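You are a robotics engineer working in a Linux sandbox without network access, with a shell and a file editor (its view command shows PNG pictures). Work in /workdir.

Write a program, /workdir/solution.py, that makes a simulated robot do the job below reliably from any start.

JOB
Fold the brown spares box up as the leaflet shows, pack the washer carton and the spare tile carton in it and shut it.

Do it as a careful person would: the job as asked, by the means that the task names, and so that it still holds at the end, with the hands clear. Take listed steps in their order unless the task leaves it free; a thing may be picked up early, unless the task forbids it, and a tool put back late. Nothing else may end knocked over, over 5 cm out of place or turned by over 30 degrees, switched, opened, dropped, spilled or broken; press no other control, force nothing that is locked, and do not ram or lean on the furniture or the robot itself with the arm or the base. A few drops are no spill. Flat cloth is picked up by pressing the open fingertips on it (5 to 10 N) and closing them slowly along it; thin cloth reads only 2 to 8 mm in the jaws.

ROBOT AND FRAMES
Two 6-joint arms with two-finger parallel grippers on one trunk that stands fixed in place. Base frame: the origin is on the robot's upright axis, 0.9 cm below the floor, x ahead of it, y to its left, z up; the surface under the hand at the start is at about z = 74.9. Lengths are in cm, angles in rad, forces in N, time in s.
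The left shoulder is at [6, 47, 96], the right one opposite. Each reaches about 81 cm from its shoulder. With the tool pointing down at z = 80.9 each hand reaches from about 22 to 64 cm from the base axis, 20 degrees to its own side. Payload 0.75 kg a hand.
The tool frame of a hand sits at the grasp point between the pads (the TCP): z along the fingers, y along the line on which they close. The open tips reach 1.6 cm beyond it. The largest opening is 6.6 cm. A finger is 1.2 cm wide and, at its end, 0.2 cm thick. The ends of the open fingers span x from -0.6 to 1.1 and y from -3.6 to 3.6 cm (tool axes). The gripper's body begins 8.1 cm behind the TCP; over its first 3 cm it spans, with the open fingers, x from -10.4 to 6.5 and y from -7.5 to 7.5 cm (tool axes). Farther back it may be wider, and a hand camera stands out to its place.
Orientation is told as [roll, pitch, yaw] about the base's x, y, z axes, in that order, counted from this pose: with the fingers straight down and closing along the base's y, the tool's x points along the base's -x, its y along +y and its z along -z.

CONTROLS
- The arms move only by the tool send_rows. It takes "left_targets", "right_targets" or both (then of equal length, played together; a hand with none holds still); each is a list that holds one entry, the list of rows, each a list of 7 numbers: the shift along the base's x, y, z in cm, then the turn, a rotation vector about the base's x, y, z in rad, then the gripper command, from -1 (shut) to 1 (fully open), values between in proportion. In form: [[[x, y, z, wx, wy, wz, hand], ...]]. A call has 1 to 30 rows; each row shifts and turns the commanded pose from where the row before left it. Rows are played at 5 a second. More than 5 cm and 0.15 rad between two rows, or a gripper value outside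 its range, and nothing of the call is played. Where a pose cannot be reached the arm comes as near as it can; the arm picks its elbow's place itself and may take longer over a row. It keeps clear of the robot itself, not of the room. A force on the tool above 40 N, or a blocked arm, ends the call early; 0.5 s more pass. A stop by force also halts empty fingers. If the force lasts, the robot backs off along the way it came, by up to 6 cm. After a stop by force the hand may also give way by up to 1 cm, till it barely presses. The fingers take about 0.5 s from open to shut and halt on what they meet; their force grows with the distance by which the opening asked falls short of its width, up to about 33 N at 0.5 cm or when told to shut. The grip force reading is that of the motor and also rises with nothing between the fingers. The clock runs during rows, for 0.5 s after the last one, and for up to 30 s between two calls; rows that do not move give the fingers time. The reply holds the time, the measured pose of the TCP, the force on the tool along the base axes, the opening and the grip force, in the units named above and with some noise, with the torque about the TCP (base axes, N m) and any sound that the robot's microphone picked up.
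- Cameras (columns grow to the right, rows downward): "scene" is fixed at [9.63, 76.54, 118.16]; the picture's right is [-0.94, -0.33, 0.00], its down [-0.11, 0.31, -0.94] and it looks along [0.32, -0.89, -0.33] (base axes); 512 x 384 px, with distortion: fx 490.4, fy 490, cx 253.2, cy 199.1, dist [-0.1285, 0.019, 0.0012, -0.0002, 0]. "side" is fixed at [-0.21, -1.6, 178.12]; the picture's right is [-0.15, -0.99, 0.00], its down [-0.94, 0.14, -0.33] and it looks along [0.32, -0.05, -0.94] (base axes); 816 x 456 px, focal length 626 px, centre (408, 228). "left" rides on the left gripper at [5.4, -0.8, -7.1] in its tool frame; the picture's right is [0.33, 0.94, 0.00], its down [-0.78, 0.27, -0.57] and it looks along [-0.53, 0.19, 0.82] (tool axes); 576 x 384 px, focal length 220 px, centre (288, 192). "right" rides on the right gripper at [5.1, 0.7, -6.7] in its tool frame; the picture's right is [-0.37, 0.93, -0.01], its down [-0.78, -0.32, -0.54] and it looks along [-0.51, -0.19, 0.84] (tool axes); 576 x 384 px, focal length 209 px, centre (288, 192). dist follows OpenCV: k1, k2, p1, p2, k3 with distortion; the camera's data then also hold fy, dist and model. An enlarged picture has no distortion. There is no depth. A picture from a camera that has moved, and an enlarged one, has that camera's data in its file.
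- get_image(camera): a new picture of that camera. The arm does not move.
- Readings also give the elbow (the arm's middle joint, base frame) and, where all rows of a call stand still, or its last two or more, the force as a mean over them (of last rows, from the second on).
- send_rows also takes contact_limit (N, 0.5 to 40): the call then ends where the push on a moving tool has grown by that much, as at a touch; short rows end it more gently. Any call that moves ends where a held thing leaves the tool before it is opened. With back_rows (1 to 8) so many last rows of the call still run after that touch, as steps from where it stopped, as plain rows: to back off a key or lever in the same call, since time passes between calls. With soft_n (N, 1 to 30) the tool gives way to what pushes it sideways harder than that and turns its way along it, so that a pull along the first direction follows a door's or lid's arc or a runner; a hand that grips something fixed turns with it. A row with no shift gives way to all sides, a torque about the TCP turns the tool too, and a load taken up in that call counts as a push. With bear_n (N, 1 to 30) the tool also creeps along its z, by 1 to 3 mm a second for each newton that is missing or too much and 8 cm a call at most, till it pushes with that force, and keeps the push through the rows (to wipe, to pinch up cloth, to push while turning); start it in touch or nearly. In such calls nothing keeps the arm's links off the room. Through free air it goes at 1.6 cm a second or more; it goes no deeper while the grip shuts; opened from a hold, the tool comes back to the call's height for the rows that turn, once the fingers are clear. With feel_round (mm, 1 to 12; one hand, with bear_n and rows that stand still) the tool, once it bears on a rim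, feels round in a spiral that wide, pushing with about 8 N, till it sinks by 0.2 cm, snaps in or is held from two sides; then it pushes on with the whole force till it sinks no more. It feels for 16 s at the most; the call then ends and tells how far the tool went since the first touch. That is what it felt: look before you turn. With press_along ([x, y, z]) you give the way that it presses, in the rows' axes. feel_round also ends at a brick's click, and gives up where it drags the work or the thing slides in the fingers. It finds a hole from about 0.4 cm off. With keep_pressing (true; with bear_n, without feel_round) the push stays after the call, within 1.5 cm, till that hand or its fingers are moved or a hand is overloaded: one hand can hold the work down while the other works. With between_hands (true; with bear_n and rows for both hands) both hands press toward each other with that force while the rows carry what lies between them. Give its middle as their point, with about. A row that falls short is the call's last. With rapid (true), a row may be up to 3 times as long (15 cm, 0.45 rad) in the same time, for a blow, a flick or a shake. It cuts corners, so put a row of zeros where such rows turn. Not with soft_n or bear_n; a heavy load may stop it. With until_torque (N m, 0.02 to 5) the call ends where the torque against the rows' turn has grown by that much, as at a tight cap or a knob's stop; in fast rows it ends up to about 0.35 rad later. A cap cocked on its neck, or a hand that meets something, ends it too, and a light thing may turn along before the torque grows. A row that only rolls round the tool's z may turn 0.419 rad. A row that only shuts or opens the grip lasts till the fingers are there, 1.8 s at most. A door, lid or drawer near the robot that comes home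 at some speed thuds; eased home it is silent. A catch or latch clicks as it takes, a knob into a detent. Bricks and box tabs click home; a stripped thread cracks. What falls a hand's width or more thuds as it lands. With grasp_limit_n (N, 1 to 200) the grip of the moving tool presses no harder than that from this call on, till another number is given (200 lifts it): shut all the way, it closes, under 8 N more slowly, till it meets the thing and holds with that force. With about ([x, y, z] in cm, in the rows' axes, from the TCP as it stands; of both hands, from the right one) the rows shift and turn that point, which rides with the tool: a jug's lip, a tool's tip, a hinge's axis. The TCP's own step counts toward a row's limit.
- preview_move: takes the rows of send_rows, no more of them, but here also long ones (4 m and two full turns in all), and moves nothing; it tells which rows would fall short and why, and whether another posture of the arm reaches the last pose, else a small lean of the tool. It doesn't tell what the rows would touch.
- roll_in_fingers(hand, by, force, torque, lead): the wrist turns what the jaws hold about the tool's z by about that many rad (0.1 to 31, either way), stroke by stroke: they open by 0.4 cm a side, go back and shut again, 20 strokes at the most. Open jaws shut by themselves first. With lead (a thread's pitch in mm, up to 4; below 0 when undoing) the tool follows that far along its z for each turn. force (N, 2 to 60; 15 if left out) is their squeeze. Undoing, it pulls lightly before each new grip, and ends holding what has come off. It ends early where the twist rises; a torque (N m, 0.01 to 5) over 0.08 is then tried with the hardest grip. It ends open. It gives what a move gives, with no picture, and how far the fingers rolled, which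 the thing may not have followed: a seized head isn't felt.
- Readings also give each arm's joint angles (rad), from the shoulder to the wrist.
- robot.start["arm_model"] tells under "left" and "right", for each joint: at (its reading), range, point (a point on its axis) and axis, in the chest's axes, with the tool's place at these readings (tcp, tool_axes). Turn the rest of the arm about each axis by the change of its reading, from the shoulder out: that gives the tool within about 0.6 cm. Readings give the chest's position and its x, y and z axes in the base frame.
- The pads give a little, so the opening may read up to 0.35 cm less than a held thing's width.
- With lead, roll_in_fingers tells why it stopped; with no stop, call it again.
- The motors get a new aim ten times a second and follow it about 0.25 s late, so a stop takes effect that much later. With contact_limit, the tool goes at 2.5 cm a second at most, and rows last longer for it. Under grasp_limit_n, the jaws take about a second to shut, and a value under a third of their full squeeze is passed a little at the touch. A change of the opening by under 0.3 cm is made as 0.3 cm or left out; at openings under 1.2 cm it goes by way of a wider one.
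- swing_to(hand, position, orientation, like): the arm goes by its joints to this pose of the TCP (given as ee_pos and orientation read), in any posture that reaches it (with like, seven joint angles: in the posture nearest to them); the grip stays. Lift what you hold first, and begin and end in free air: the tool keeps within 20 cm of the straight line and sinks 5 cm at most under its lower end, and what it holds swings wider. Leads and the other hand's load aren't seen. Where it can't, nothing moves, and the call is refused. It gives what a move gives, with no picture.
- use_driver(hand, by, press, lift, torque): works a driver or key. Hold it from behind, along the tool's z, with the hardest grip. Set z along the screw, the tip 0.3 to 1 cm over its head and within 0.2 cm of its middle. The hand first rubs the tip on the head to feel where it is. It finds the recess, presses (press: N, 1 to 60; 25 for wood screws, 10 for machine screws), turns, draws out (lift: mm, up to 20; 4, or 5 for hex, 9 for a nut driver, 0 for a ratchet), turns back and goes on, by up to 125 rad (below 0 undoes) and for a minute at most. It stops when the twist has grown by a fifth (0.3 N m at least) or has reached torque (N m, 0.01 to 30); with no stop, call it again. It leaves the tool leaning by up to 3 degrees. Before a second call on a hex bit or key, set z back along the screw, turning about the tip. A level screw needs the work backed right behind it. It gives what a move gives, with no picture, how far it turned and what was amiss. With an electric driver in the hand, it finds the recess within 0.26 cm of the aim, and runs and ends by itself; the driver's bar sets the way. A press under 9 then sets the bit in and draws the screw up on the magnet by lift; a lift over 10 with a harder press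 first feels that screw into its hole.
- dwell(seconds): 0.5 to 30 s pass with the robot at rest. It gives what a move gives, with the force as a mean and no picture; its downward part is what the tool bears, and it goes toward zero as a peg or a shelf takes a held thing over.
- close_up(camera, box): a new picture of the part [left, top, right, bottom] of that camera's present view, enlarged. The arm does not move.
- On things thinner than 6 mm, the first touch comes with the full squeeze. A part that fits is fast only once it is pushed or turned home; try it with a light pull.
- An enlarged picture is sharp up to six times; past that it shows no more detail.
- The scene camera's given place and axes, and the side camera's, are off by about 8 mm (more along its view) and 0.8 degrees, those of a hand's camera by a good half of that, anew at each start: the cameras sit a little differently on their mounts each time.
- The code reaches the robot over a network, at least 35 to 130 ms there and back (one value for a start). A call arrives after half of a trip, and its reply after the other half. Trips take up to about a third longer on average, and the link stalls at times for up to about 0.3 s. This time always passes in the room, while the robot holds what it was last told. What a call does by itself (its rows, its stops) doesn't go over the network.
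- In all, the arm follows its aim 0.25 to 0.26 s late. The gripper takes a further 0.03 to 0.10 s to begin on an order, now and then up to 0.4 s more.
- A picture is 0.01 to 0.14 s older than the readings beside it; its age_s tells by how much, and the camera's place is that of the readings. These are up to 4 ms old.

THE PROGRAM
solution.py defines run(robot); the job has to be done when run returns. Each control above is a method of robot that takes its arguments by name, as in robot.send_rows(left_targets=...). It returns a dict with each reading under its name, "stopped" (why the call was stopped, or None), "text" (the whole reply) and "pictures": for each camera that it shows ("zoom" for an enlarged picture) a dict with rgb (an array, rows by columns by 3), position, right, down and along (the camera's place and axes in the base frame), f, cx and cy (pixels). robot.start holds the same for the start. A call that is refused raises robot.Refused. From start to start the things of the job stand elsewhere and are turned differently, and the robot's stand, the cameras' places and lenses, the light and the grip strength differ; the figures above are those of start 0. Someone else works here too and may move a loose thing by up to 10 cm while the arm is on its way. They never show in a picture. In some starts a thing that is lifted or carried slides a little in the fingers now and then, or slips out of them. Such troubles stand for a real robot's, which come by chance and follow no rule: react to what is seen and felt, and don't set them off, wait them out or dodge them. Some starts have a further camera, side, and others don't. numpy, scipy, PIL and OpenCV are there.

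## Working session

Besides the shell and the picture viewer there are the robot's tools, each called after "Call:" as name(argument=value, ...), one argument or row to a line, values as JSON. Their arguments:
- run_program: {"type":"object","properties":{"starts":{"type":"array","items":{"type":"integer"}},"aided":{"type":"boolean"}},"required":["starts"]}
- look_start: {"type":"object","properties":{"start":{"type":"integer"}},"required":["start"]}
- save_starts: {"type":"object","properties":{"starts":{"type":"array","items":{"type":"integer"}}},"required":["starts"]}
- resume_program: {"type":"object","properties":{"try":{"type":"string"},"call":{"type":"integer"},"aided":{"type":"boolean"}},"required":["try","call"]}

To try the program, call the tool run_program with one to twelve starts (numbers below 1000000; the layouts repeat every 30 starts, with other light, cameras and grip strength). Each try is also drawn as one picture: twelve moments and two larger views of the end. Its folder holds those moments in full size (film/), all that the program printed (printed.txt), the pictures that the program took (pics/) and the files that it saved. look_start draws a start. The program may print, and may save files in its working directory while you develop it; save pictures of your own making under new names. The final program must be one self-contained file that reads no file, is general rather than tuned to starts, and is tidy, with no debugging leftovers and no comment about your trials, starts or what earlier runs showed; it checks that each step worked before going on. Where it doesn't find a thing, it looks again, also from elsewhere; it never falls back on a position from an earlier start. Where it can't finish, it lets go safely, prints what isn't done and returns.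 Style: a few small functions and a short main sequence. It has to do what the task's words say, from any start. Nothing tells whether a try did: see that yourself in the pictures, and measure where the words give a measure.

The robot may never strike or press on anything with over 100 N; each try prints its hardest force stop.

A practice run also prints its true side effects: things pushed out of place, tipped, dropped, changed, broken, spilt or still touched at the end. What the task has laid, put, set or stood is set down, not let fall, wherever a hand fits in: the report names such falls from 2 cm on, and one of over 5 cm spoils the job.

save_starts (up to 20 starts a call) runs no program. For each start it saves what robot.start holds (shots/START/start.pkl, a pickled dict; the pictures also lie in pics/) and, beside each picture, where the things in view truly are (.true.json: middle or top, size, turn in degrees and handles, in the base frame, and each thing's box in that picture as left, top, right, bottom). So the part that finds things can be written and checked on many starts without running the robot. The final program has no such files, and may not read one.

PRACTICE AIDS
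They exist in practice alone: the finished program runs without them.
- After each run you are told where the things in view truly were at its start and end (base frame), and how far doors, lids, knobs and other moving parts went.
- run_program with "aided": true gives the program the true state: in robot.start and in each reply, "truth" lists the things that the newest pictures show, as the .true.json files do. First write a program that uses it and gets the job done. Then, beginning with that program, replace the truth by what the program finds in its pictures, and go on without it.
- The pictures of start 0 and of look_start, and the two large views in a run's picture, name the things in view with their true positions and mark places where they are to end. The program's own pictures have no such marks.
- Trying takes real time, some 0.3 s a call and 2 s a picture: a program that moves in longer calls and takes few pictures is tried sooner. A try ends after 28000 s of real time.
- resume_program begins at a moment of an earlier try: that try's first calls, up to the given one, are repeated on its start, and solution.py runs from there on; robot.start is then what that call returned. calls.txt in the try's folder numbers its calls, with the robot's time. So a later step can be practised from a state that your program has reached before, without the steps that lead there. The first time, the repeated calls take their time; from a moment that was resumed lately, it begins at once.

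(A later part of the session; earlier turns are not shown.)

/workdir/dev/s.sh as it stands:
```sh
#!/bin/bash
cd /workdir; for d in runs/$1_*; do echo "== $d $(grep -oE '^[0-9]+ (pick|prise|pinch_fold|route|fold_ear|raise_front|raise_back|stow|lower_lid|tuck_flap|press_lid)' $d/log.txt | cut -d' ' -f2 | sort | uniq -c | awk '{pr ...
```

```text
truly, parts that move: brown spares box left back ear turns from 90 (shut) to 0 (open) degrees: 0 at the start, -11.7 to 139.3 on the way, 89.5 at the end; brown spares box left side turns from 90 (shut) to 0 (open) degrees: -0 at the start, -0 to 140 on the way, 89.4 at the end; brown spares box back wall turns from 90 (shut) to 0 (open) degrees: -0 at the start, -0.8 to 90.6 on the way, 87.3 at the end; brown spares box left lid wing turns from 90 (shut) to 0 (open) degrees: 0 at the start, -0.1 to 158.3 on the way, 93.5 at the end; brown spares box lid flap turns from 90 (shut) to 0 (open) degrees: 0 at the start, -1.5 to 109.6 on the way, 85.6 at the end; brown spares box lid turns from 90 (shut) to 0 (open) degrees: -0 at the start, -2 to 94 on the way, 94 at the end; brown spares box right lid wing turns from 90 (shut) to 0 (open) degrees: 0 at the start, 0 to 156.1 on the way, 92 at the end; brown spares box left front ear turns from 90 (shut) to 0 (open) degrees: -0 at the start, -11.7 to 138.2 on the way, 89.6 at the end

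start 143: the program ran to its end; ended at 2139 s after 802 calls; force stops 0; side effects: none; picture: runs/099_start143/film.png
truly, at the start (base frame, cm): brown spares box middle [41.5, -15.0, 74.1], turned -103.0 degrees; washer carton middle [34.0, 4.2, 74.8], turned -101.0 degrees; brown spares box inside top [41.6, -15.1, 74.2], turned -103.0 degrees; spare tile carton middle [47.9, 9.8, 74.9], turned -121.0 degrees; brown spares box left front ear middle [34.7, -3.3, 74.1], turned to -0.0 degrees (shut 90.0, open 0.0); brown spares box right side middle [39.3, -24.7, 74.1], turned to -0.0 degrees (shut 90.0, open 0.0); brown spares box left side middle [43.7, -5.4, 74.1], turned to -0.0 degrees (shut 90.0, open 0.0); brown spares box front wall middle [32.8, -13.0, 74.1], turned to -0.0 degrees (shut 90.0, open 0.0); brown spares box right front ear middle [30.3, -22.6, 74.1], turned to -0.0 degrees (shut 90.0, open 0.0); brown spares box wall top middle [30.3, -12.5, 74.1], turned to -0.0 degrees (shut 90.0, open 0.0); brown spares box inner wall middle [27.8, -11.9, 74.1], turned to 0.0 degrees (shut 90.0, open 0.0); brown spares box back wall middle [50.2, -17.0, 74.1], turned to -0.0 degrees (shut 90.0, open 0.0); brown spares box right back ear middle [47.9, -26.7, 74.1], turned to 0.0 degrees (shut 90.0, open 0.0); brown spares box left back ear middle [52.3, -7.4, 74.1], turned to 0.0 degrees (shut 90.0, open 0.0); brown spares box lid middle [58.4, -18.9, 74.1], turned to -0.0 degrees (shut 90.0, open 0.0); brown spares box right lid wing middle [56.6, -27.6, 74.1], turned to 0.0 degrees (shut 90.0, open 0.0)
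truly, at the end (base frame, cm): brown spares box middle [34.1, 4.4, 74.1], turned 180.0 degrees; washer carton middle [37.2, 3.9, 75.1], turned -93.0 degrees; brown spares box inside top [34.1, 4.3, 74.2], turned 180.0 degrees; spare tile carton middle [31.1, 4.0, 75.2], turned -92.0 degrees; yellow float middle [33.5, -46.6, 75.3], turned -103.0 degrees; valve housing middle [45.9, -49.2, 77.3], turned -113.0 degrees; plunger tube middle [50.9, -43.0, 78.5], turned -85.0 degrees; seal ring middle [37.6, -59.9, 74.3], turned -43.0 degrees; brown spares box wall top middle [34.1, 10.8, 78.6], turned to 83.1 degrees (shut 90.0, open 0.0); brown spares box right front ear middle [29.3, 10.8, 76.4], turned to 89.6 degrees (shut 90.0, open 0.0); brown spares box front wall middle [34.1, 11.1, 76.3], turned to 89.4 degrees (shut 90.0, open 0.0); brown spares box inner wall middle [34.1, 10.4, 76.4], turned to 95.9 degrees (shut 90.0, open 0.0); brown spares box lid flap middle [34.1, 9.9, 76.5], turned to 85.6 degrees (shut 90.0, open 0.0); ring weight middle [52.5, -52.2, 74.5], turned -87.0 degrees; brown spares box left front ear middle [39.0, 10.7, 76.4], turned to 89.6 degrees (shut 90.0, open 0.0); brown spares box lid middle [34.1, 3.7, 78.4], turned to 94.0 degrees (shut 90.0, open 0.0)
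truly, parts that move: brown spares box left front ear turns from 90 (shut) to 0 (open) degrees: -0 at the start, -10.3 to 135.6 on the way, 89.6 at the end; brown spares box right side turns from 90 (shut) to 0 (open) degrees: -0 at the start, -0 to 136.5 on the way, 89.4 at the end; brown spares box left side turns from 90 (shut) to 0 (open) degrees: -0 at the start, -0 to 139.4 on the way, 89.4 at the end; brown spares box front wall turns from 90 (shut) to 0 (open) degrees: -0 at the start, -0 to 91.2 on the way, 89.4 at the end; brown spares box right front ear turns from 90 (shut) to 0 (open) degrees: -0 at the start, -4.4 to 144.9 on the way, 89.6 at the end; brown spares box wall top turns from 90 (shut) to 0 (open) degrees: -0 at the start, -0 to 97.9 on the way, 83.1 at the end; brown spares box inner wall turns from 90 (shut) to 0 (open) degrees: 0 at the start, 0 to 102.5 on the way, 95.9 at the end; brown spares box back wall turns from 90 (shut) to 0 (open) degrees: -0 at the start, -1.4 to 90.5 on the way, 87.3 at the end

start 144: the program ran to its end; ended at 2029 s after 791 calls; force stops 0; side effects: none; picture: runs/099_start144/film.png
truly, at the start (base frame, cm): brown spares box middle [32.3, -18.2, 74.6], turned -96.0 degrees; washer carton middle [42.5, 11.5, 75.5], turned -108.0 degrees; brown spares box inside top [32.5, -18.3, 74.8], turned -96.0 degrees; spare tile carton middle [42.1, -0.2, 75.4], turned 1.0 degrees; brown spares box left side middle [33.4, -8.4, 74.6], turned to 0.0 degrees (shut 90.0, open 0.0); brown spares box right side middle [31.2, -28.1, 74.6], turned to -0.0 degrees (shut 90.0, open 0.0); brown spares box back wall middle [41.2, -19.2, 74.6], turned to -0.0 degrees (shut 90.0, open 0.0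); brown spares box right back ear middle [40.1, -29.1, 74.6], turned to 0.0 degrees (shut 90.0, open 0.0); brown spares box left back ear middle [42.2, -9.4, 74.6], turned to 0.0 degrees (shut 90.0, open 0.0); brown spares box left front ear middle [24.3, -7.4, 74.6], turned to -0.0 degrees (shut 90.0, open 0.0); brown spares box front wall middle [23.5, -17.3, 74.6], turned to -0.0 degrees (shut 90.0, open 0.0); brown spares box right front ear middle [22.1, -27.1, 74.6], turned to -0.0 degrees (shut 90.0, open 0.0); brown spares box lid middle [49.6, -20.2, 74.6], turned to -0.0 degrees (shut 90.0, open 0.0); brown spares box wall top middle [20.9, -17.0, 74.6], turned to -0.0 degrees (shut 90.0, open 0.0); brown spares box right lid wing middle [48.8, -29.0, 74.6], turned to 0.0 degrees (shut 90.0, open 0.0); brown spares box inner wall middle [18.3, -16.7, 74.6], turned to -0.0 degrees (shut 90.0, open 0.0)
truly, at the end (base frame, cm): brown spares box middle [35.7, 4.3, 74.6], turned -178.0 degrees; washer carton middle [32.7, 3.6, 75.8], turned -85.0 degrees; brown spares box inside top [35.7, 4.1, 74.8], turned -178.0 degrees; spare tile carton middle [38.6, 4.0, 75.7], turned 89.0 degrees; valve housing middle [36.8, -45.6, 77.8], turned -134.0 degrees; yellow float middle [26.1, -50.0, 76.0], turned -145.0 degrees; plunger tube middle [43.3, -51.9, 78.9], turned -140.0 degrees; ring weight middle [39.1, -57.7, 75.1], turned -136.0 degrees; brown spares box wall top middle [35.5, 10.7, 79.2], turned to 84.5 degrees (shut 90.0, open 0.0); brown spares box right front ear middle [30.7, 10.5, 76.9], turned to 89.6 degrees (shut 90.0, open 0.0); brown spares box front wall middle [35.5, 11.0, 76.9], turned to 89.4 degrees (shut 90.0, open 0.0); brown spares box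 inner wall middle [35.5, 10.3, 77.0], turned to 94.6 degrees (shut 90.0, open 0.0); seal ring middle [26.8, -64.3, 74.9], turned -117.0 degrees; brown spares box lid flap middle [35.5, 9.8, 76.7], turned to 83.9 degrees (shut 90.0, open 0.0); brown spares box left front ear middle [40.3, 10.8, 76.9], turned to 89.6 degrees (shut 90.0, open 0.0); brown spares box lid middle [35.7, 3.6, 78.8], turned to 95.6 degrees (shut 90.0, open 0.0)
truly, parts that move: brown spares box left side turns from 90 (shut) to 0 (open) degrees: 0 at the start, 0 to 141 on the way, 89.8 at the end; brown spares box right side turns from 90 (shut) to 0 (open) degrees: -0 at the start, -0 to 141.5 on the way, 89.8 at the end; brown spares box back wall turns from 90 (shut) to 0 (open) degrees: -0 at the start, -1.2 to 90.6 on the way, 87.4 at the end; brown spares box right back ear turns from 90 (shut) to 0 (open) degrees: 0 at the start, -14.7 to 143.6 on the way, 89.6 at the end; brown spares box left back ear turns from 90 (shut) to 0 (open) degrees: 0 at the start, -13.7 to 139.3 on the way, 89.6 at the end; brown spares box left front ear turns from 90 (shut) to 0 (open) degrees: -0 at the start, -13.7 to 139.9 on the way, 89.6 at the end; brown spares box front wall turns from 90 (shut) to 0 (open) degrees: -0 at the start, -0 to 90.8 on the way, 89.4 at the end; brown spares box right front ear turns from 90 (shut) to 0 (open) degrees: -0 at the start, -14.7 to 144 on the way, 89.6 at the end

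start 145: the program ran to its end; ended at 2077 s after 794 calls; force stops 0; side effects: none; picture: runs/099_start145/film.png
truly, at the start (base frame, cm): brown spares box middle [33.1, -1.0, 73.2], turned -98.0 degrees; washer carton middle [30.8, 19.5, 74.0], turned 36.0 degrees; brown spares box inside top [33.2, -1.1, 73.3], turned -98.0 degrees; spare tile carton middle [42.1, 13.8, 74.0], turned 139.0 degrees; brown spares box right side middle [31.6, -10.9, 73.2], turned to -0.0 degrees (shut 90.0, open 0.0); brown spares box right back ear middle [40.4, -12.1, 73.2], turned to 0.0 degrees (shut 90.0, open 0.0); brown spares box back wall middle [41.9, -2.4, 73.2], turned to -0.0 degrees (shut 90.0, open 0.0); brown spares box right front ear middle [22.5, -9.5, 73.2], turned to -0.0 degrees (shut 90.0, open 0.0); brown spares box front wall middle [24.2, 0.3, 73.2], turned to -0.0 degrees (shut 90.0, open 0.0); brown spares box wall top middle [21.7, 0.6, 73.2], turned to -0.0 degrees (shut 90.0, open 0.0); brown spares box right lid wing middle [49.2, -12.4, 73.2], turned to 0.0 degrees (shut 90.0, open 0.0); leaflet middle [62.8, 29.8, 86.3], turned -92.0 degrees; brown spares box lid middle [50.2, -3.6, 73.2], turned to -0.0 degrees (shut 90.0, open 0.0); brown spares box left side middle [34.5, 8.8, 73.2], turned to -0.0 degrees (shut 90.0, open 0.0); brown spares box inner wall middle [19.2, 1.0, 73.2], turned to 0.0 degrees (shut 90.0, open 0.0); brown spares box left back ear middle [43.3, 7.4, 73.2], turned to 0.0 degrees (shut 90.0, open 0.0)
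truly, at the end (base frame, cm): brown spares box middle [35.6, 4.3, 73.2], turned 180.0 degrees; washer carton middle [32.1, 4.6, 74.3], turned 89.0 degrees; brown spares box inside top [35.6, 4.1, 73.3], turned 180.0 degrees; spare tile carton middle [38.5, 4.0, 74.3], turned 89.0 degrees; valve housing middle [38.1, -33.2, 76.2], turned -68.0 degrees; yellow float middle [25.5, -32.8, 74.5], turned -76.0 degrees; seal ring middle [27.1, -41.7, 73.4], turned -71.0 degrees; ring weight middle [39.5, -44.2, 73.6], turned -123.0 degrees; plunger tube middle [45.9, -33.5, 77.4], turned -60.0 degrees; valve base middle [33.1, -58.9, 77.0], turned -102.0 degrees; brown spares box wall top middle [35.7, 10.7, 77.7], turned to 84.2 degrees (shut 90.0, open 0.0); leaflet middle [60.0, -45.7, 86.3], turned -92.0 degrees; brown spares box right front ear middle [30.8, 10.7, 75.4], turned to 89.6 degrees (shut 90.0, open 0.0); brown spares box front wall middle [35.7, 11.0, 75.4], turned to 89.4 degrees (shut 90.0, open 0.0); brown spares box inner wall middle [35.6, 10.3, 75.5], turned to 94.8 degrees (shut 90.0, open 0.0); brown spares box lid flap middle [35.6, 9.8, 75.3], turned to 84.5 degrees (shut 90.0, open 0.0)
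truly, parts that move: brown spares box right side turns from 90 (shut) to 0 (open) degrees: -0 at the start, -0 to 138.9 on the way, 89.6 at the end; brown spares box right back ear turns from 90 (shut) to 0 (open) degrees: 0 at the start, -9.4 to 140.1 on the way, 89.4 at the end; brown spares box back wall turns from 90 (shut) to 0 (open) degrees: -0 at the start, -1.2 to 90.6 on the way, 87.4 at the end; brown spares box right front ear turns from 90 (shut) to 0 (open) degrees: -0 at the start, -9.5 to 142.9 on the way, 89.6 at the end; brown spares box front wall turns from 90 (shut) to 0 (open) degrees: -0 at the start, -0 to 90.9 on the way, 89.4 at the end; brown spares box wall top turns from 90 (shut) to 0 (open) degrees: -0 at the start, -0 to 98.4 on the way, 84.2 at the end; brown spares box right lid wing turns from 90 (shut) to 0 (open) degrees: 0 at the start, -0.9 to 158.6 on the way, 94.1 at the end; brown spares box lid turns from 90 (shut) to 0 (open) degrees: -0 at the start, -6.3 to 95.1 on the way, 95.1 at the end

start 146: the program ran to its end; ended at 1903 s after 725 calls; force stops 0; side effects: none; picture: runs/099_start146/film.png
truly, at the start (base frame, cm): brown spares box middle [37.5, -24.6, 73.8], turned -77.0 degrees; washer carton middle [39.3, -1.4, 74.6], turned -31.0 degrees; brown spares box inside top [37.7, -24.6, 73.9], turned -77.0 degrees; spare tile carton middle [48.2, 0.8, 74.6], turned 145.0 degrees; brown spares box left side middle [35.3, -15.0, 73.8], turned to -0.0 degrees (shut 90.0, open 0.0); brown spares box left back ear middle [44.0, -13.0, 73.8], turned to 0.0 degrees (shut 90.0, open 0.0); valve housing middle [45.5, -42.5, 77.0], turned -41.0 degrees; brown spares box right side middle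 [39.7, -34.3, 73.8], turned to -0.0 degrees (shut 90.0, open 0.0); brown spares box left front ear middle [26.4, -17.0, 73.8], turned to -0.0 degrees (shut 90.0, open 0.0); brown spares box right front ear middle [30.7, -36.3, 73.8], turned to -0.0 degrees (shut 90.0, open 0.0); brown spares box left lid wing middle [52.7, -12.1, 73.8], turned to 0.0 degrees (shut 90.0, open 0.0); yellow float middle [36.7, -47.7, 75.2], turned -35.0 degrees; brown spares box right back ear middle [48.3, -32.3, 73.8], turned to 0.0 degrees (shut 90.0, open 0.0); brown spares box front wall middle [28.8, -26.6, 73.8], turned to -0.0 degrees (shut 90.0, open 0.0); brown spares box wall top middle [26.3, -27.2, 73.8], turned to -0.0 degrees (shut 90.0, open 0.0); brown spares box back wall middle [46.2, -22.7, 73.8], turned to -0.0 degrees (shut 90.0, open 0.0)
truly, at the end (base frame, cm): brown spares box middle [35.5, 4.8, 73.8], turned -179.0 degrees; washer carton middle [32.5, 4.4, 74.9], turned -90.0 degrees; spare tile carton middle [38.5, 4.4, 74.9], turned 92.0 degrees; yellow float middle [36.7, -47.7, 75.2], turned -35.0 degrees; valve housing middle [45.5, -42.5, 77.0], turned -41.0 degrees; brown spares box wall top middle [35.4, 11.2, 78.3], turned to 89.0 degrees (shut 90.0, open 0.0); seal ring middle [37.4, -60.2, 74.0], turned -69.0 degrees; ring weight middle [48.7, -53.3, 74.3], turned -56.0 degrees; brown spares box right front ear middle [30.6, 11.1, 76.1], turned to 89.6 degrees (shut 90.0, open 0.0); plunger tube middle [54.8, -51.2, 77.8], turned -94.0 degrees; brown spares box front wall middle [35.4, 11.5, 76.0], turned to 89.3 degrees (shut 90.0, open 0.0); brown spares box inner wall middle [35.4, 10.8, 76.1], turned to 90.1 degrees (shut 90.0, open 0.0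); brown spares box lid flap middle [35.4, 10.3, 76.0], turned to 84.6 degrees (shut 90.0, open 0.0); brown spares box left front ear middle [40.2, 11.2, 76.1], turned to 89.6 degrees (shut 90.0, open 0.0); brown spares box lid middle [35.5, 4.1, 78.0], turned to 95.0 degrees (shut 90.0, open 0.0); brown spares box right side middle [27.8, 4.7, 76.0], turned to 89.6 degrees (shut 90.0, open 0.0)
truly, parts that move: brown spares box left side turns from 90 (shut) to 0 (open) degrees: -0 at the start, -0 to 143.3 on the way, 89.6 at the end; brown spares box left back ear turns from 90 (shut) to 0 (open) degrees: 0 at the start, -20.4 to 142.2 on the way, 89.4 at the end; brown spares box right side turns from 90 (shut) to 0 (open) degrees: -0 at the start, -0 to 135.9 on the way, 89.6 at the end; brown spares box left front ear turns from 90 (shut) to 0 (open) degrees: -0 at the start, -20.4 to 138.3 on the way, 89.6 at the end; brown spares box right front ear turns from 90 (shut) to 0 (open) degrees: -0 at the start, -3 to 143.9 on the way, 89.6 at the end; brown spares box left lid wing turns from 90 (shut) to 0 (open) degrees: 0 at the start, -0.1 to 154.9 on the way, 91.6 at the end; brown spares box right back ear turns from 90 (shut) to 0 (open) degrees: 0 at the start, -3 to 143.6 on the way, 89.4 at the end; brown spares box front wall turns from 90 (shut) to 0 (open) degrees: -0 at the start, -0 to 91 on the way, 89.3 at the end

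start 147: the program ran to its end; ended at 1973 s after 686 calls; force stops 0; side effects: none; picture: runs/099_start147/film.png
truly, at the start (base frame, cm): brown spares box middle [46.3, -20.1, 74.4], turned -110.0 degrees; washer carton middle [32.5, -2.6, 75.1], turned 179.0 degrees; brown spares box inside top [46.4, -20.2, 74.5], turned -110.0 degrees; spare tile carton middle [48.1, 4.5, 75.2], turned -101.0 degrees; brown spares box right front ear middle [34.3, -26.4, 74.4], turned to -0.0 degrees (shut 90.0, open 0.0); brown spares box front wall middle [37.9, -17.1, 74.4], turned to -0.0 degrees (shut 90.0, open 0.0); brown spares box wall top middle [35.4, -16.3, 74.4], turned to -0.0 degrees (shut 90.0, open 0.0); brown spares box inner wall middle [33.0, -15.4, 74.4], turned to 0.0 degrees (shut 90.0, open 0.0); brown spares box right side middle [43.0, -29.5, 74.4], turned to -0.0 degrees (shut 90.0, open 0.0); brown spares box left front ear middle [40.9, -7.7, 74.4], turned to -0.0 degrees (shut 90.0, open 0.0); brown spares box left side middle [49.6, -10.8, 74.4], turned to -0.0 degrees (shut 90.0, open 0.0); brown spares box right back ear middle [51.3, -32.4, 74.4], turned to 0.0 degrees (shut 90.0, open 0.0); brown spares box back wall middle [54.7, -23.1, 74.4], turned to -0.0 degrees (shut 90.0, open 0.0); brown spares box left back ear middle [57.9, -13.8, 74.4], turned to 0.0 degrees (shut 90.0, open 0.0); brown spares box right lid wing middle [59.9, -34.4, 74.4], turned to 0.0 degrees (shut 90.0, open 0.0); plunger tube middle [48.6, -49.2, 78.2], turned -117.0 degrees
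truly, at the end (base frame, cm): brown spares box middle [34.9, 1.2, 74.4], turned -178.0 degrees; washer carton middle [39.3, 28.2, 75.1], turned -148.0 degrees; brown spares box inside top [34.9, 1.0, 74.5], turned -178.0 degrees; spare tile carton middle [47.3, 24.4, 75.2], turned -85.0 degrees; valve housing middle [39.0, -53.6, 77.4], turned -120.0 degrees; yellow float middle [27.0, -51.8, 75.7], turned -72.0 degrees; brown spares box lid flap middle [35.6, -24.1, 74.4], turned to 0.0 degrees (shut 90.0, open 0.0); plunger tube middle [48.6, -49.2, 78.2], turned -117.0 degrees; brown spares box right lid wing middle [26.5, -16.7, 74.4], turned to 1.3 degrees (shut 90.0, open 0.0); brown spares box lid middle [35.4, -16.2, 74.4], turned to -0.1 degrees (shut 90.0, open 0.0); seal ring middle [24.8, -59.5, 74.6], turned -116.0 degrees; brown spares box wall top middle [34.6, 10.8, 78.2], turned to 22.9 degrees (shut 90.0, open 0.0); brown spares box inner wall middle [34.7, 9.1, 79.8], turned to 69.4 degrees (shut 90.0, open 0.0); brown spares box left lid wing middle [44.3, -16.2, 74.4], turned to 0.3 degrees (shut 90.0, open 0.0); ring weight middle [35.5, -65.1, 74.8], turned -75.0 degrees; brown spares box front wall middle [34.7, 9.3, 76.1], turned to 50.9 degrees (shut 90.0, open 0.0)
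truly, parts that move: brown spares box right front ear turns from 90 (shut) to 0 (open) degrees: -0 at the start, -0 to 143.2 on the way, 85.1 at the end; brown spares box front wall turns from 90 (shut) to 0 (open) degrees: -0 at the start, -0 to 91.4 on the way, 50.9 at the end; brown spares box wall top turns from 90 (shut) to 0 (open) degrees: -0 at the start, -0 to 97.5 on the way, 22.9 at the end; brown spares box inner wall turns from 90 (shut) to 0 (open) degrees: 0 at the start, 0 to 118.4 on the way, 69.4 at the end; brown spares box right side turns from 90 (shut) to 0 (open) degrees: -0 at the start, -0 to 127.4 on the way, 75.6 at the end; brown spares box left front ear turns from 90 (shut) to 0 (open) degrees: -0 at the start, -9 to 139.6 on the way, 82.9 at the end; brown spares box left side turns from 90 (shut) to 0 (open) degrees: -0 at the start, -0 to 138.7 on the way, 81.6 at the end; brown spares box right back ear turns from 90 (shut) to 0 (open) degrees: 0 at the start, 0 to 146.4 on the way, 77.9 at the end

start 148: the program ran to its end; ended at 2120 s after 737 calls; force stops 0; side effects: none; picture: runs/099_start148/film.png
truly, at the start (base frame, cm): brown spares box middle [41.6, -27.1, 74.5], turned -124.0 degrees; washer carton middle [44.8, 4.1, 75.4], turned 160.0 degrees; brown spares box inside top [41.7, -27.2, 74.7], turned -124.0 degrees; spare tile carton middle [40.7, -6.2, 75.3], turned -49.0 degrees; brown spares box left front ear middle [39.6, -13.7, 74.5], turned to -0.0 degrees (shut 90.0, open 0.0); brown spares box right front ear middle [28.5, -30.1, 74.5], turned to -0.0 degrees (shut 90.0, open 0.0); brown spares box right side middle [36.0, -35.3, 74.5], turned to -0.0 degrees (shut 90.0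, open 0.0); brown spares box front wall middle [34.2, -22.0, 74.5], turned to -0.0 degrees (shut 90.0, open 0.0); brown spares box wall top middle [32.1, -20.6, 74.5], turned to -0.0 degrees (shut 90.0, open 0.0); brown spares box inner wall middle [30.0, -19.2, 74.5], turned to 0.0 degrees (shut 90.0, open 0.0); leaflet middle [64.7, 2.9, 87.7], turned -101.0 degrees; brown spares box right back ear middle [43.4, -40.2, 74.5], turned to 0.0 degrees (shut 90.0, open 0.0); brown spares box back wall middle [49.0, -32.1, 74.5], turned to -0.0 degrees (shut 90.0, open 0.0); brown spares box left side middle [47.2, -18.9, 74.5], turned to -0.0 degrees (shut 90.0, open 0.0); valve housing middle [33.8, -51.4, 77.5], turned -118.0 degrees; brown spares box left back ear middle [54.5, -23.8, 74.5], turned to 0.0 degrees (shut 90.0, open 0.0)
truly, at the end (base frame, cm): brown spares box middle [32.9, 4.8, 74.5], turned -174.0 degrees; washer carton middle [34.2, 26.7, 75.4], turned 172.0 degrees; brown spares box inside top [33.0, 4.6, 74.7], turned -174.0 degrees; spare tile carton middle [43.5, 25.2, 75.3], turned -22.0 degrees; valve housing middle [33.8, -51.4, 77.5], turned -118.0 degrees; yellow float middle [22.5, -54.2, 75.9], turned -128.0 degrees; brown spares box lid flap middle [35.4, -20.3, 74.6], turned to 0.3 degrees (shut 90.0, open 0.0); brown spares box wall top middle [32.0, 14.0, 78.5], turned to 54.7 degrees (shut 90.0, open 0.0); brown spares box inner wall middle [32.2, 11.8, 79.3], turned to 60.1 degrees (shut 90.0, open 0.0); brown spares box front wall middle [32.1, 12.8, 76.4], turned to 53.0 degrees (shut 90.0, open 0.0); brown spares box right lid wing middle [25.9, -13.6, 74.6], turned to 0.6 degrees (shut 90.0, open 0.0); plunger tube middle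 [42.5, -62.7, 78.6], turned -100.0 degrees; brown spares box left front ear middle [37.2, 11.9, 77.0], turned to 84.0 degrees (shut 90.0, open 0.0); brown spares box right front ear middle [27.3, 10.8, 77.0], turned to 85.0 degrees (shut 90.0, open 0.0); brown spares box lid middle [34.7, -12.4, 74.5], turned to 0.1 degrees (shut 90.0, open 0.0); brown spares box left lid wing middle [43.5, -11.8, 74.6], turned to 0.3 degrees (shut 90.0, open 0.0)
truly, parts that move: brown spares box left front ear turns from 90 (shut) to 0 (open) degrees: -0 at the start, -12.4 to 139.7 on the way, 84 at the end; brown spares box right front ear turns from 90 (shut) to 0 (open) degrees: -0 at the start, -0.6 to 145 on the way, 85 at the end; brown spares box right side turns from 90 (shut) to 0 (open) degrees: -0 at the start, -0 to 134.5 on the way, 85.3 at the end; brown spares box front wall turns from 90 (shut) to 0 (open) degrees: -0 at the start, -0 to 91 on the way, 53 at the end; brown spares box wall top turns from 90 (shut) to 0 (open) degrees: -0 at the start, -0 to 98.1 on the way, 54.7 at the end; brown spares box inner wall turns from 90 (shut) to 0 (open) degrees: 0 at the start, 0 to 109.3 on the way, 60.1 at the end; brown spares box right back ear turns from 90 (shut) to 0 (open) degrees: 0 at the start, -0.6 to 144.1 on the way, 85.4 at the end; brown spares box back wall turns from 90 (shut) to 0 (open) degrees: -0 at the start, -0.8 to 12.5 on the way, -0 at the end

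start 149: the program ran to its end; ended at 1952 s after 737 calls; force stops 0; side effects: none; picture: runs/099_start149/film.png
truly, at the start (base frame, cm): brown spares box middle [36.8, -16.2, 74.9], turned -108.0 degrees; washer carton middle [43.9, 8.3, 75.7], turned -77.0 degrees; brown spares box inside top [36.9, -16.3, 75.0], turned -108.0 degrees; spare tile carton middle [32.6, 6.0, 75.7], turned 87.0 degrees; brown spares box right side middle [33.8, -25.7, 74.9], turned to -0.0 degrees (shut 90.0, open 0.0); brown spares box back wall middle [45.3, -18.9, 74.9], turned to -0.0 degrees (shut 90.0, open 0.0); brown spares box front wall middle [28.3, -13.5, 74.9], turned to -0.0 degrees (shut 90.0, open 0.0); brown spares box right back ear middle [42.2, -28.3, 74.9], turned to 0.0 degrees (shut 90.0, open 0.0); brown spares box right front ear middle [25.0, -22.9, 74.9], turned to -0.0 degrees (shut 90.0, open 0.0); brown spares box wall top middle [25.8, -12.7, 74.9], turned to -0.0 degrees (shut 90.0, open 0.0); brown spares box left side middle [39.8, -6.8, 74.9], turned to -0.0 degrees (shut 90.0, open 0.0); brown spares box inner wall middle [23.4, -12.0, 74.9], turned to 0.0 degrees (shut 90.0, open 0.0); brown spares box left back ear middle [48.2, -9.5, 74.9], turned to 0.0 degrees (shut 90.0, open 0.0); brown spares box left front ear middle [31.0, -4.0, 74.9], turned to -0.0 degrees (shut 90.0, open 0.0); brown spares box lid middle [53.3, -21.4, 74.9], turned to -0.0 degrees (shut 90.0, open 0.0); brown spares box right lid wing middle [50.9, -30.0, 74.9], turned to 0.0 degrees (shut 90.0, open 0.0)
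truly, at the end (base frame, cm): brown spares box middle [35.1, 4.3, 74.9], turned -179.0 degrees; brown spares box inside top [35.1, 4.1, 75.0], turned -179.0 degrees; spare tile carton middle [31.9, 3.5, 76.0], turned 93.0 degrees; yellow float middle [32.5, -45.2, 76.2], turned -96.0 degrees; valve housing middle [38.0, -50.1, 78.0], turned -56.0 degrees; seal ring middle [29.7, -53.2, 75.1], turned -41.0 degrees; plunger tube middle [46.7, -52.2, 78.8], turned -97.0 degrees; brown spares box wall top middle [34.9, 10.6, 79.4], turned to 83.4 degrees (shut 90.0, open 0.0); brown spares box front wall middle [34.9, 11.0, 77.1], turned to 89.4 degrees (shut 90.0, open 0.0); brown spares box right front ear middle [30.1, 10.5, 77.1], turned to 89.6 degrees (shut 90.0, open 0.0); ring weight middle [40.7, -61.6, 75.3], turned -84.0 degrees; brown spares box inner wall middle [34.9, 10.3, 77.2], turned to 95.6 degrees (shut 90.0, open 0.0); brown spares box lid flap middle [35.0, 9.8, 77.2], turned to 85.3 degrees (shut 90.0, open 0.0); brown spares box left front ear middle [39.7, 10.7, 77.1], turned to 89.6 degrees (shut 90.0, open 0.0); leaflet middle [61.8, 20.2, 88.0], turned -87.0 degrees; brown spares box lid middle [35.1, 3.6, 79.2], turned to 94.3 degrees (shut 90.0, open 0.0)
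truly, parts that move: brown spares box right side turns from 90 (shut) to 0 (open) degrees: -0 at the start, -0 to 135.4 on the way, 89.5 at the end; brown spares box back wall turns from 90 (shut) to 0 (open) degrees: -0 at the start, -0.9 to 90.6 on the way, 87.3 at the end; brown spares box front wall turns from 90 (shut) to 0 (open) degrees: -0 at the start, -0 to 91.1 on the way, 89.4 at the end; brown spares box right back ear turns from 90 (shut) to 0 (open) degrees: 0 at the start, -2 to 142.9 on the way, 89.6 at the end; brown spares box right front ear turns from 90 (shut) to 0 (open) degrees: -0 at the start, -2.1 to 143.5 on the way, 89.6 at the end; brown spares box wall top turns from 90 (shut) to 0 (open) degrees: -0 at the start, -0 to 98.4 on the way, 83.4 at the end; brown spares box left side turns from 90 (shut) to 0 (open) degrees: -0 at the start, -0 to 135.6 on the way, 89.5 at the end; brown spares box inner wall turns from 90 (shut) to 0 (open) degrees: 0 at the start, 0 to 99.7 on the way, 95.6 at the end

start 152: the program ran to its end; ended at 2327 s after 848 calls; force stops 0; side effects: none; picture: runs/099_start152/film.png
truly, at the start (base frame, cm): brown spares box middle [34.3, -8.6, 73.9], turned -88.0 degrees; washer carton middle [44.2, 11.6, 74.8], turned 114.0 degrees; brown spares box inside top [34.5, -8.6, 74.1], turned -88.0 degrees; spare tile carton middle [40.5, 23.1, 74.7], turned -27.0 degrees; leaflet middle [60.2, 31.9, 87.0], turned -77.0 degrees; brown spares box front wall middle [25.4, -9.0, 73.9], turned to -0.0 degrees (shut 90.0, open 0.0); brown spares box wall top middle [22.8, -9.1, 73.9], turned to -0.0 degrees (shut 90.0, open 0.0); brown spares box inner wall middle [20.2, -9.2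, 73.9], turned to -0.0 degrees (shut 90.0, open 0.0); brown spares box left front ear middle [24.7, 0.9, 73.9], turned to -0.0 degrees (shut 90.0, open 0.0); brown spares box left side middle [33.9, 1.3, 73.9], turned to -0.0 degrees (shut 90.0, open 0.0); brown spares box right front ear middle [25.5, -18.9, 73.9], turned to -0.0 degrees (shut 90.0, open 0.0); brown spares box right side middle [34.7, -18.5, 73.9], turned to 0.0 degrees (shut 90.0, open 0.0); brown spares box back wall middle [43.2, -8.2, 73.9], turned to -0.0 degrees (shut 90.0, open 0.0); brown spares box left back ear middle [42.7, 1.7, 73.9], turned to 0.0 degrees (shut 90.0, open 0.0); brown spares box right back ear middle [43.6, -18.1, 73.9], turned to 0.0 degrees (shut 90.0, open 0.0); brown spares box left lid wing middle [51.5, 1.0, 73.9], turned to 0.0 degrees (shut 90.0, open 0.0)
truly, at the end (base frame, cm): brown spares box middle [33.3, 4.6, 73.9], turned -173.0 degrees; washer carton middle [32.5, 29.6, 74.8], turned 124.0 degrees; brown spares box inside top [33.3, 4.4, 74.1], turned -173.0 degrees; spare tile carton middle [40.5, 23.1, 74.7], turned -27.0 degrees; yellow float middle [37.5, -41.9, 75.3], turned -88.0 degrees; valve housing middle [45.9, -38.4, 77.1], turned -81.0 degrees; seal ring middle [42.6, -51.0, 74.2], turned -76.0 degrees; brown spares box lid flap middle [36.6, -20.5, 73.9], turned to 0.1 degrees (shut 90.0, open 0.0); brown spares box wall top middle [32.1, 13.8, 77.8], turned to 53.9 degrees (shut 90.0, open 0.0); ring weight middle [48.3, -48.7, 74.4], turned -117.0 degrees; brown spares box inner wall middle [32.4, 11.6, 78.7], turned to 59.7 degrees (shut 90.0, open 0.0); plunger tube middle [56.9, -42.4, 77.9], turned -23.0 degrees; leaflet middle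 [60.2, 31.9, 87.0], turned -77.0 degrees; brown spares box front wall middle [32.2, 12.6, 75.7], turned to 52.9 degrees (shut 90.0, open 0.0); brown spares box right lid wing middle [26.8, -14.0, 73.9], turned to 0.6 degrees (shut 90.0, open 0.0); brown spares box left front ear middle [37.4, 11.8, 76.4], turned to 83.4 degrees (shut 90.0, open 0.0)
truly, parts that move: brown spares box front wall turns from 90 (shut) to 0 (open) degrees: -0 at the start, -0 to 91.1 on the way, 52.9 at the end; brown spares box wall top turns from 90 (shut) to 0 (open) degrees: -0 at the start, -0 to 97.9 on the way, 53.9 at the end; brown spares box inner wall turns from 90 (shut) to 0 (open) degrees: -0 at the start, -0 to 109.6 on the way, 59.7 at the end; brown spares box left front ear turns from 90 (shut) to 0 (open) degrees: -0 at the start, -10 to 139 on the way, 83.4 at the end; brown spares box left side turns from 90 (shut) to 0 (open) degrees: -0 at the start, -0 to 139.2 on the way, 84.7 at the end; brown spares box right front ear turns from 90 (shut) to 0 (open) degrees: -0 at the start, -0 to 145.2 on the way, 85.1 at the end; brown spares box right side turns from 90 (shut) to 0 (open) degrees: 0 at the start, 0 to 131.3 on the way, 84.3 at the end; brown spares box back wall turns from 90 (shut) to 0 (open) degrees: -0 at the start, -0.6 to 10.1 on the way, -0.2 at the end

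start 156: the program ran to its end; ended at 2137 s after 755 calls; force stops 0; side effects: none; picture: runs/099_start156/film.png
truly, at the start (base frame, cm): brown spares box middle [37.2, -13.5, 75.1], turned -87.0 degrees; washer carton middle [30.1, 13.2, 75.9], turned -129.0 degrees; brown spares box inside top [37.3, -13.5, 75.2], turned -87.0 degrees; spare tile carton middle [44.1, 23.0, 75.8], turned 88.0 degrees; brown spares box front wall middle [28.2, -14.0, 75.1], turned to -0.0 degrees (shut 90.0, open 0.0); brown spares box wall top middle [25.7, -14.1, 75.1], turned to -0.0 degrees (shut 90.0, open 0.0); brown spares box inner wall middle [23.1, -14.2, 75.1], turned to 0.0 degrees (shut 90.0, open 0.0); brown spares box left side middle [36.6, -3.6, 75.1], turned to -0.0 degrees (shut 90.0, open 0.0); brown spares box left front ear middle [27.4, -4.1, 75.1], turned to -0.0 degrees (shut 90.0, open 0.0); brown spares box right side middle [37.7, -23.4, 75.1], turned to -0.0 degrees (shut 90.0, open 0.0); brown spares box right front ear middle [28.5, -23.9, 75.1], turned to -0.0 degrees (shut 90.0, open 0.0); brown spares box back wall middle [46.1, -13.0, 75.1], turned to -0.0 degrees (shut 90.0, open 0.0); valve housing middle [41.9, -30.8, 78.0], turned -81.0 degrees; brown spares box left back ear middle [45.5, -3.1, 75.1], turned to 0.0 degrees (shut 90.0, open 0.0); brown spares box right back ear middle [46.6, -22.8, 75.1], turned to 0.0 degrees (shut 90.0, open 0.0); yellow float middle [28.0, -35.4, 76.4], turned -80.0 degrees
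truly, at the end (base frame, cm): brown spares box middle [33.9, 5.5, 75.1], turned -169.0 degrees; washer carton middle [34.9, 28.1, 75.9], turned -109.0 degrees; brown spares box inside top [34.0, 5.4, 75.2], turned -169.0 degrees; spare tile carton middle [44.1, 23.0, 75.8], turned 88.0 degrees; yellow float middle [28.0, -35.4, 76.4], turned -80.0 degrees; valve housing middle [42.1, -31.1, 78.0], turned -81.0 degrees; seal ring middle [33.7, -43.4, 75.3], turned -65.0 degrees; ring weight middle [42.6, -49.2, 75.5], turned -79.0 degrees; plunger tube middle [50.9, -42.3, 79.0], turned -142.0 degrees; brown spares box wall top middle [32.1, 14.7, 79.0], turned to 54.7 degrees (shut 90.0, open 0.0); brown spares box lid flap middle [38.9, -19.3, 75.1], turned to 0.4 degrees (shut 90.0, open 0.0); brown spares box inner wall middle [32.6, 12.4, 79.7], turned to 61.3 degrees (shut 90.0, open 0.0); brown spares box front wall middle [32.4, 13.4, 76.8], turned to 52.1 degrees (shut 90.0, open 0.0); brown spares box right lid wing middle [28.7, -13.5, 75.1], turned to 0.7 degrees (shut 90.0, open 0.0); brown spares box left front ear middle [37.5, 13.0, 77.5], turned to 84.3 degrees (shut 90.0, open 0.0); brown spares box right front ear middle [27.8, 10.9, 77.5], turned to 85.7 degrees (shut 90.0, open 0.0)
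truly, parts that move: brown spares box front wall turns from 90 (shut) to 0 (open) degrees: -0 at the start, -0 to 91.2 on the way, 52.1 at the end; brown spares box wall top turns from 90 (shut) to 0 (open) degrees: -0 at the start, -0 to 97.2 on the way, 54.7 at the end; brown spares box inner wall turns from 90 (shut) to 0 (open) degrees: 0 at the start, 0 to 109.6 on the way, 61.3 at the end; brown spares box left side turns from 90 (shut) to 0 (open) degrees: -0 at the start, -0 to 140.8 on the way, 86.1 at the end; brown spares box left front ear turns from 90 (shut) to 0 (open) degrees: -0 at the start, -13.4 to 139.7 on the way, 84.3 at the end; brown spares box right side turns from 90 (shut) to 0 (open) degrees: -0 at the start, -0 to 139.4 on the way, 85.8 at the end; brown spares box right front ear turns from 90 (shut) to 0 (open) degrees: -0 at the start, -10.5 to 145.2 on the way, 85.7 at the end; brown spares box back wall turns from 90 (shut) to 0 (open) degrees: -0 at the start, -0.5 to 12.3 on the way, -0 at the end
```

```bash
cd /workdir && dev/s.sh 099; for s in 140 141 142 143 144 145 146 147 148 149 152 156; do echo == $s; grep -h -A5 squeeze_front runs/099_start$s/log.txt | grep 'jaws l 0 200' | cut -c1-260; done
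```

```text
== runs/099_start140 fold_ear:4 lower_lid:1 pick:3 pinch_fold:5 press_lid:1 prise:4 raise_back:1 raise_front:1 route:2 stow:2 tuck_flap:1 
762 END FW=89 WT=84 IW=95 F=84 RFE=90 LFE=90 t=1974/1826
== runs/099_start141 fold_ear:4 lower_lid:1 pick:4 pinch_fold:4 press_lid:1 prise:4 raise_back:1 raise_front:1 route:2 stow:2 tuck_flap:1 
733 END FW=89 WT=82 IW=97 F=85 RFE=90 LFE=90 t=1921/1791
== runs/099_start142 fold_ear:4 lower_lid:1 pick:4 pinch_fold:4 press_lid:1 prise:4 raise_back:1 raise_front:1 route:2 stow:2 tuck_flap:1 
749 END FW=89 WT=85 IW=94 F=86 RFE=90 LFE=90 t=1977/1807
== runs/099_start143 fold_ear:5 lower_lid:1 pick:5 pinch_fold:4 press_lid:1 prise:4 raise_back:1 raise_front:1 route:3 stow:2 tuck_flap:1 
802 END FW=89 WT=83 IW=96 L=94 F=86 RFE=90 LFE=90 t=2139/1931
== runs/099_start144 fold_ear:4 lower_lid:1 pick:4 pinch_fold:5 press_lid:1 prise:4 raise_back:1 raise_front:1 route:2 stow:2 tuck_flap:1 
791 END FW=89 WT=84 IW=95 L=96 F=84 RFE=90 LFE=90 t=2029/1830
== runs/099_start145 fold_ear:4 lower_lid:1 pick:4 pinch_fold:5 press_lid:1 prise:4 raise_back:1 raise_front:1 route:2 stow:2 tuck_flap:1 
794 END FW=89 WT=84 IW=95 F=84 RFE=90 t=2077/1891
== runs/099_start146 fold_ear:4 lower_lid:1 pick:4 pinch_fold:4 press_lid:1 prise:4 raise_back:1 raise_front:1 route:2 stow:2 tuck_flap:1 
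725 END FW=89 WT=89 IW=90 L=95 F=85 RS=90 RFE=90 LFE=90 t=1903/1763
== runs/099_start147 fold_ear:4 pick:2 pinch_fold:2 prise:4 raise_front:5 route:3 
536 TROUBLE tries < squeeze_front < fold_front < carry_out the inner wall does not come round FW=74 WT=10 IW=86 RS=91 LS=83 RFE=89 LFE=86 RBE=78 LBE=82 RW=1
581 TROUBLE tries < squeeze_front < fold_front < carry_out the inner wall does not come round FW=70 WT=14 IW=92 RS=91 LS=82 RFE=89 LFE=86 RBE=78 LBE=82 RW=1
627 TROUBLE tries < squeeze_front < fold_front < carry_out the inner wall does not come round FW=70 WT=12 IW=97 RS=90 LS=82 RFE=88 LFE=86 RBE=78 LBE=82 RW=1
673 TROUBLE tries < squeeze_front < fold_front < carry_out the inner wall does not come round FW=76 WT=6 IW=104 RS=90 LS=83 RFE=89 LFE=87 RBE=78 LBE=82 RW=1
686 GAVE UP the inner wall does not come round
686 END FW=51 WT=23 IW=69 RFE=85 RW=1 t=1973/1841
== runs/099_start148 fold_ear:4 pick:2 pinch_fold:2 prise:4 raise_front:1 route:2 
539 TROUBLE tries < fold_front < carry_out the tabs do not click home FW=89 WT=71 IW=104 RS=88 LS=88 RFE=90 LFE=90 RBE=85 LBE=82
601 TROUBLE tries < fold_front < carry_out the tabs do not click home FW=89 WT=75 IW=96 RS=88 LS=88 RFE=90 LFE=90 RBE=85 LBE=82
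680 TROUBLE tries < look < fold_front < carry_out the box does not look as it should FW=53 WT=55 IW=60 RS=85 LS=86 RBE=85 LBE=82 RW=1
732 TROUBLE tries < look < carry_out the box does not look as it should WT=55 IW=60 RS=85 LS=86 RFE=85 RBE=85 LBE=82 RW=1
737 GAVE UP the box does not look as it should
737 END FW=53 WT=55 IW=60 RFE=85 LFE=84 RW=1 t=2120/1725
== runs/099_start149 fold_ear:4 lower_lid:1 pick:4 pinch_fold:4 press_lid:1 prise:4 raise_back:1 raise_front:1 route:2 stow:2 tuck_flap:1 
737 END FW=89 WT=83 IW=96 F=85 RFE=90 LFE=90 t=1952/1790
== runs/099_start152 fold_ear:4 pick:1 pinch_fold:2 prise:8 raise_front:1 route:2 
647 TROUBLE tries < fold_front < carry_out the tabs do not click home FW=89 WT=71 IW=104 RS=88 LS=88 RFE=90 LFE=90 RBE=84 LBE=82
713 TROUBLE tries < fold_front < carry_out the tabs do not click home FW=89 WT=74 IW=97 RS=88 LS=88 RFE=90 LFE=90 RBE=84 LBE=82
793 TROUBLE tries < look < fold_front < carry_out the box does not look as it should WT=54 RS=84 LS=85 RBE=84 LBE=82 RW=1
843 TROUBLE tries < look < carry_out the box does not look as it should WT=54 RS=84 LS=85 RBE=84 LBE=82 RW=1
848 GAVE UP the box does not look as it should
848 END FW=53 WT=54 IW=60 LFE=83 RW=1 t=2327/1932
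== runs/099_start156 fold_ear:4 pick:1 pinch_fold:3 prise:4 raise_front:1 route:2 
554 TROUBLE tries < fold_front < carry_out the tabs do not click home FW=89 WT=71 IW=104 RS=88 LS=88 RFE=90 LFE=90 RBE=85 LBE=83
617 TROUBLE tries < fold_front < carry_out the tabs do not click home FW=89 WT=74 IW=97 RS=88 LS=88 RFE=90 LFE=90 RBE=85 LBE=83 LW=1
699 TROUBLE tries < look < fold_front < carry_out the box does not look as it should WT=55 RBE=85 LBE=83 RW=1 LW=1
750 TROUBLE tries < look < carry_out the box does not look as it should WT=55 RS=86 LS=86 RBE=85 LBE=83 RW=1 LW=1
755 GAVE UP the box does not look as it should
755 END FW=52 WT=55 IW=61 RFE=86 LFE=84 RW=1 t=2137/1753
== 140
505   jaws l 0 200 -> 0.81 31.4 [-1.1   4.53 -3.6 ] [0.03 0.37 0.16] WT=81
== 141
473   jaws l 0 200 -> 0.83 24.3 [-1.14  4.74 -1.  ] [-0.09  0.27 -0.04] WT=70
== 142
488   jaws l 0 200 -> 0.82 33.2 [-1.61  3.54 -0.1 ] [-0.13  0.08  0.3 ] WT=82
== 143
541   jaws l 0 200 -> 0.81 33.4 [0.11 1.5  0.2 ] [0.04 0.09 0.13] WT=81
== 144
531   jaws l 0 200 -> 0.83 26.4 [-0.24  5.11  0.2 ] [0.04 0.39 0.47] WT=70
== 145
536   jaws l 0 200 -> 0.84 23.5 [-0.06  1.6   0.1 ] [0.14 0.14 0.25] WT=82
== 146
467   jaws l 0 200 -> 0.82 27.9 [-0.13  3.11  0.4 ] [0.02 0.26 0.06] WT=81
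== 147
470   jaws l 0 200 -> 0.84 20.4 [-2.78  4.71 -0.4 ] [ 0.35  0.35 -0.19] WT=70
527   jaws l 0 200 -> 2.71 25.2 [-2.96  9.28 -2.1 ] [ 0.29  0.64 -0.11] WT=37
530   jaws l 0 200 -> 2.94 24.1 [-4.98 10.77 -3.3 ] [ 0.2   0.66 -0.16] WT=34
533   jaws l 0 200 -> 3.4 27.2 [-2.97  9.48 -2.6 ] [ 0.25  0.72 -0.04] WT=6
536   jaws l 0 200 -> 3.55 24.0 [-2.04  5.49 -0.9 ] [ 0.16  0.19 -0.19] WT=10
572   jaws l 0 200 -> 2.79 26.9 [-3.77 11.74 -4.1 ] [ 0.35  0.78 -0.13] WT=26
575   jaws l 0 200 -> 3.11 25.7 [-3.47 11.14 -2.6 ] [ 0.31  0.83 -0.08] WT=23
578   jaws l 0 200 -> 3.44 27.4 [-1.57  2.22  0.5 ] [ 0.19 -0.03 -0.18] WT=14
581   jaws l 0 200 -> 3.44 27.1 [-0.67  2.71  0.2 ] [ 0.18 -0.03 -0.19] WT=14
618   jaws l 0 200 -> 2.86 27.1 [-4.02 11.15 -5.  ] [ 0.37  0.94 -0.1 ] WT=24
621   jaws l 0 200 -> 3.46 23.7 [-0.99  3.24  0.9 ] [ 0.19  0.1  -0.14] WT=14
624   jaws l 0 200 -> 3.42 27.8 [-2.66  6.9  -2.  ] [ 0.23  0.28 -0.16] WT=12
627   jaws l 0 200 -> 3.44 27.6 [-0.65  4.23 -2.2 ] [ 0.14  0.26 -0.15] WT=12
664   jaws l 0 200 -> 2.81 26.3 [-3.05  9.39 -2.8 ] [ 0.26  0.91 -0.08] WT=27
667   jaws l 0 200 -> 3.11 26.5 [-3.81 10.81 -3.2 ] [ 0.35  0.89 -0.08] WT=22
670   jaws l 0 200 -> 3.46 27.4 [-2.04  5.86 -0.6 ] [ 0.16  0.54 -0.07] WT=7
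673   jaws l 0 200 -> 3.42 27.9 [-3.42  6.5  -1.5 ] [ 0.16  0.64 -0.14] WT=6
== 148
473   jaws l 0 200 -> 0.86 15.8 [-0.02  5.5   0.4 ] [ 0.36  0.09 -0.19] WT=71
== 149
472   jaws l 0 200 -> 0.84 22.3 [-3.19  5.07 -3.7 ] [-0.04  0.22  0.09] WT=81
== 152
576   jaws l 0 200 -> 0.82 22.1 [-0.51  3.81 -0.1 ] [ 0.34  0.23 -0.16] WT=70
== 156
488   jaws l 0 200 -> 0.82 28.4 [ 2.05 -1.47  0.7 ] [ 0.23  0.03 -0.01] WT=71
```

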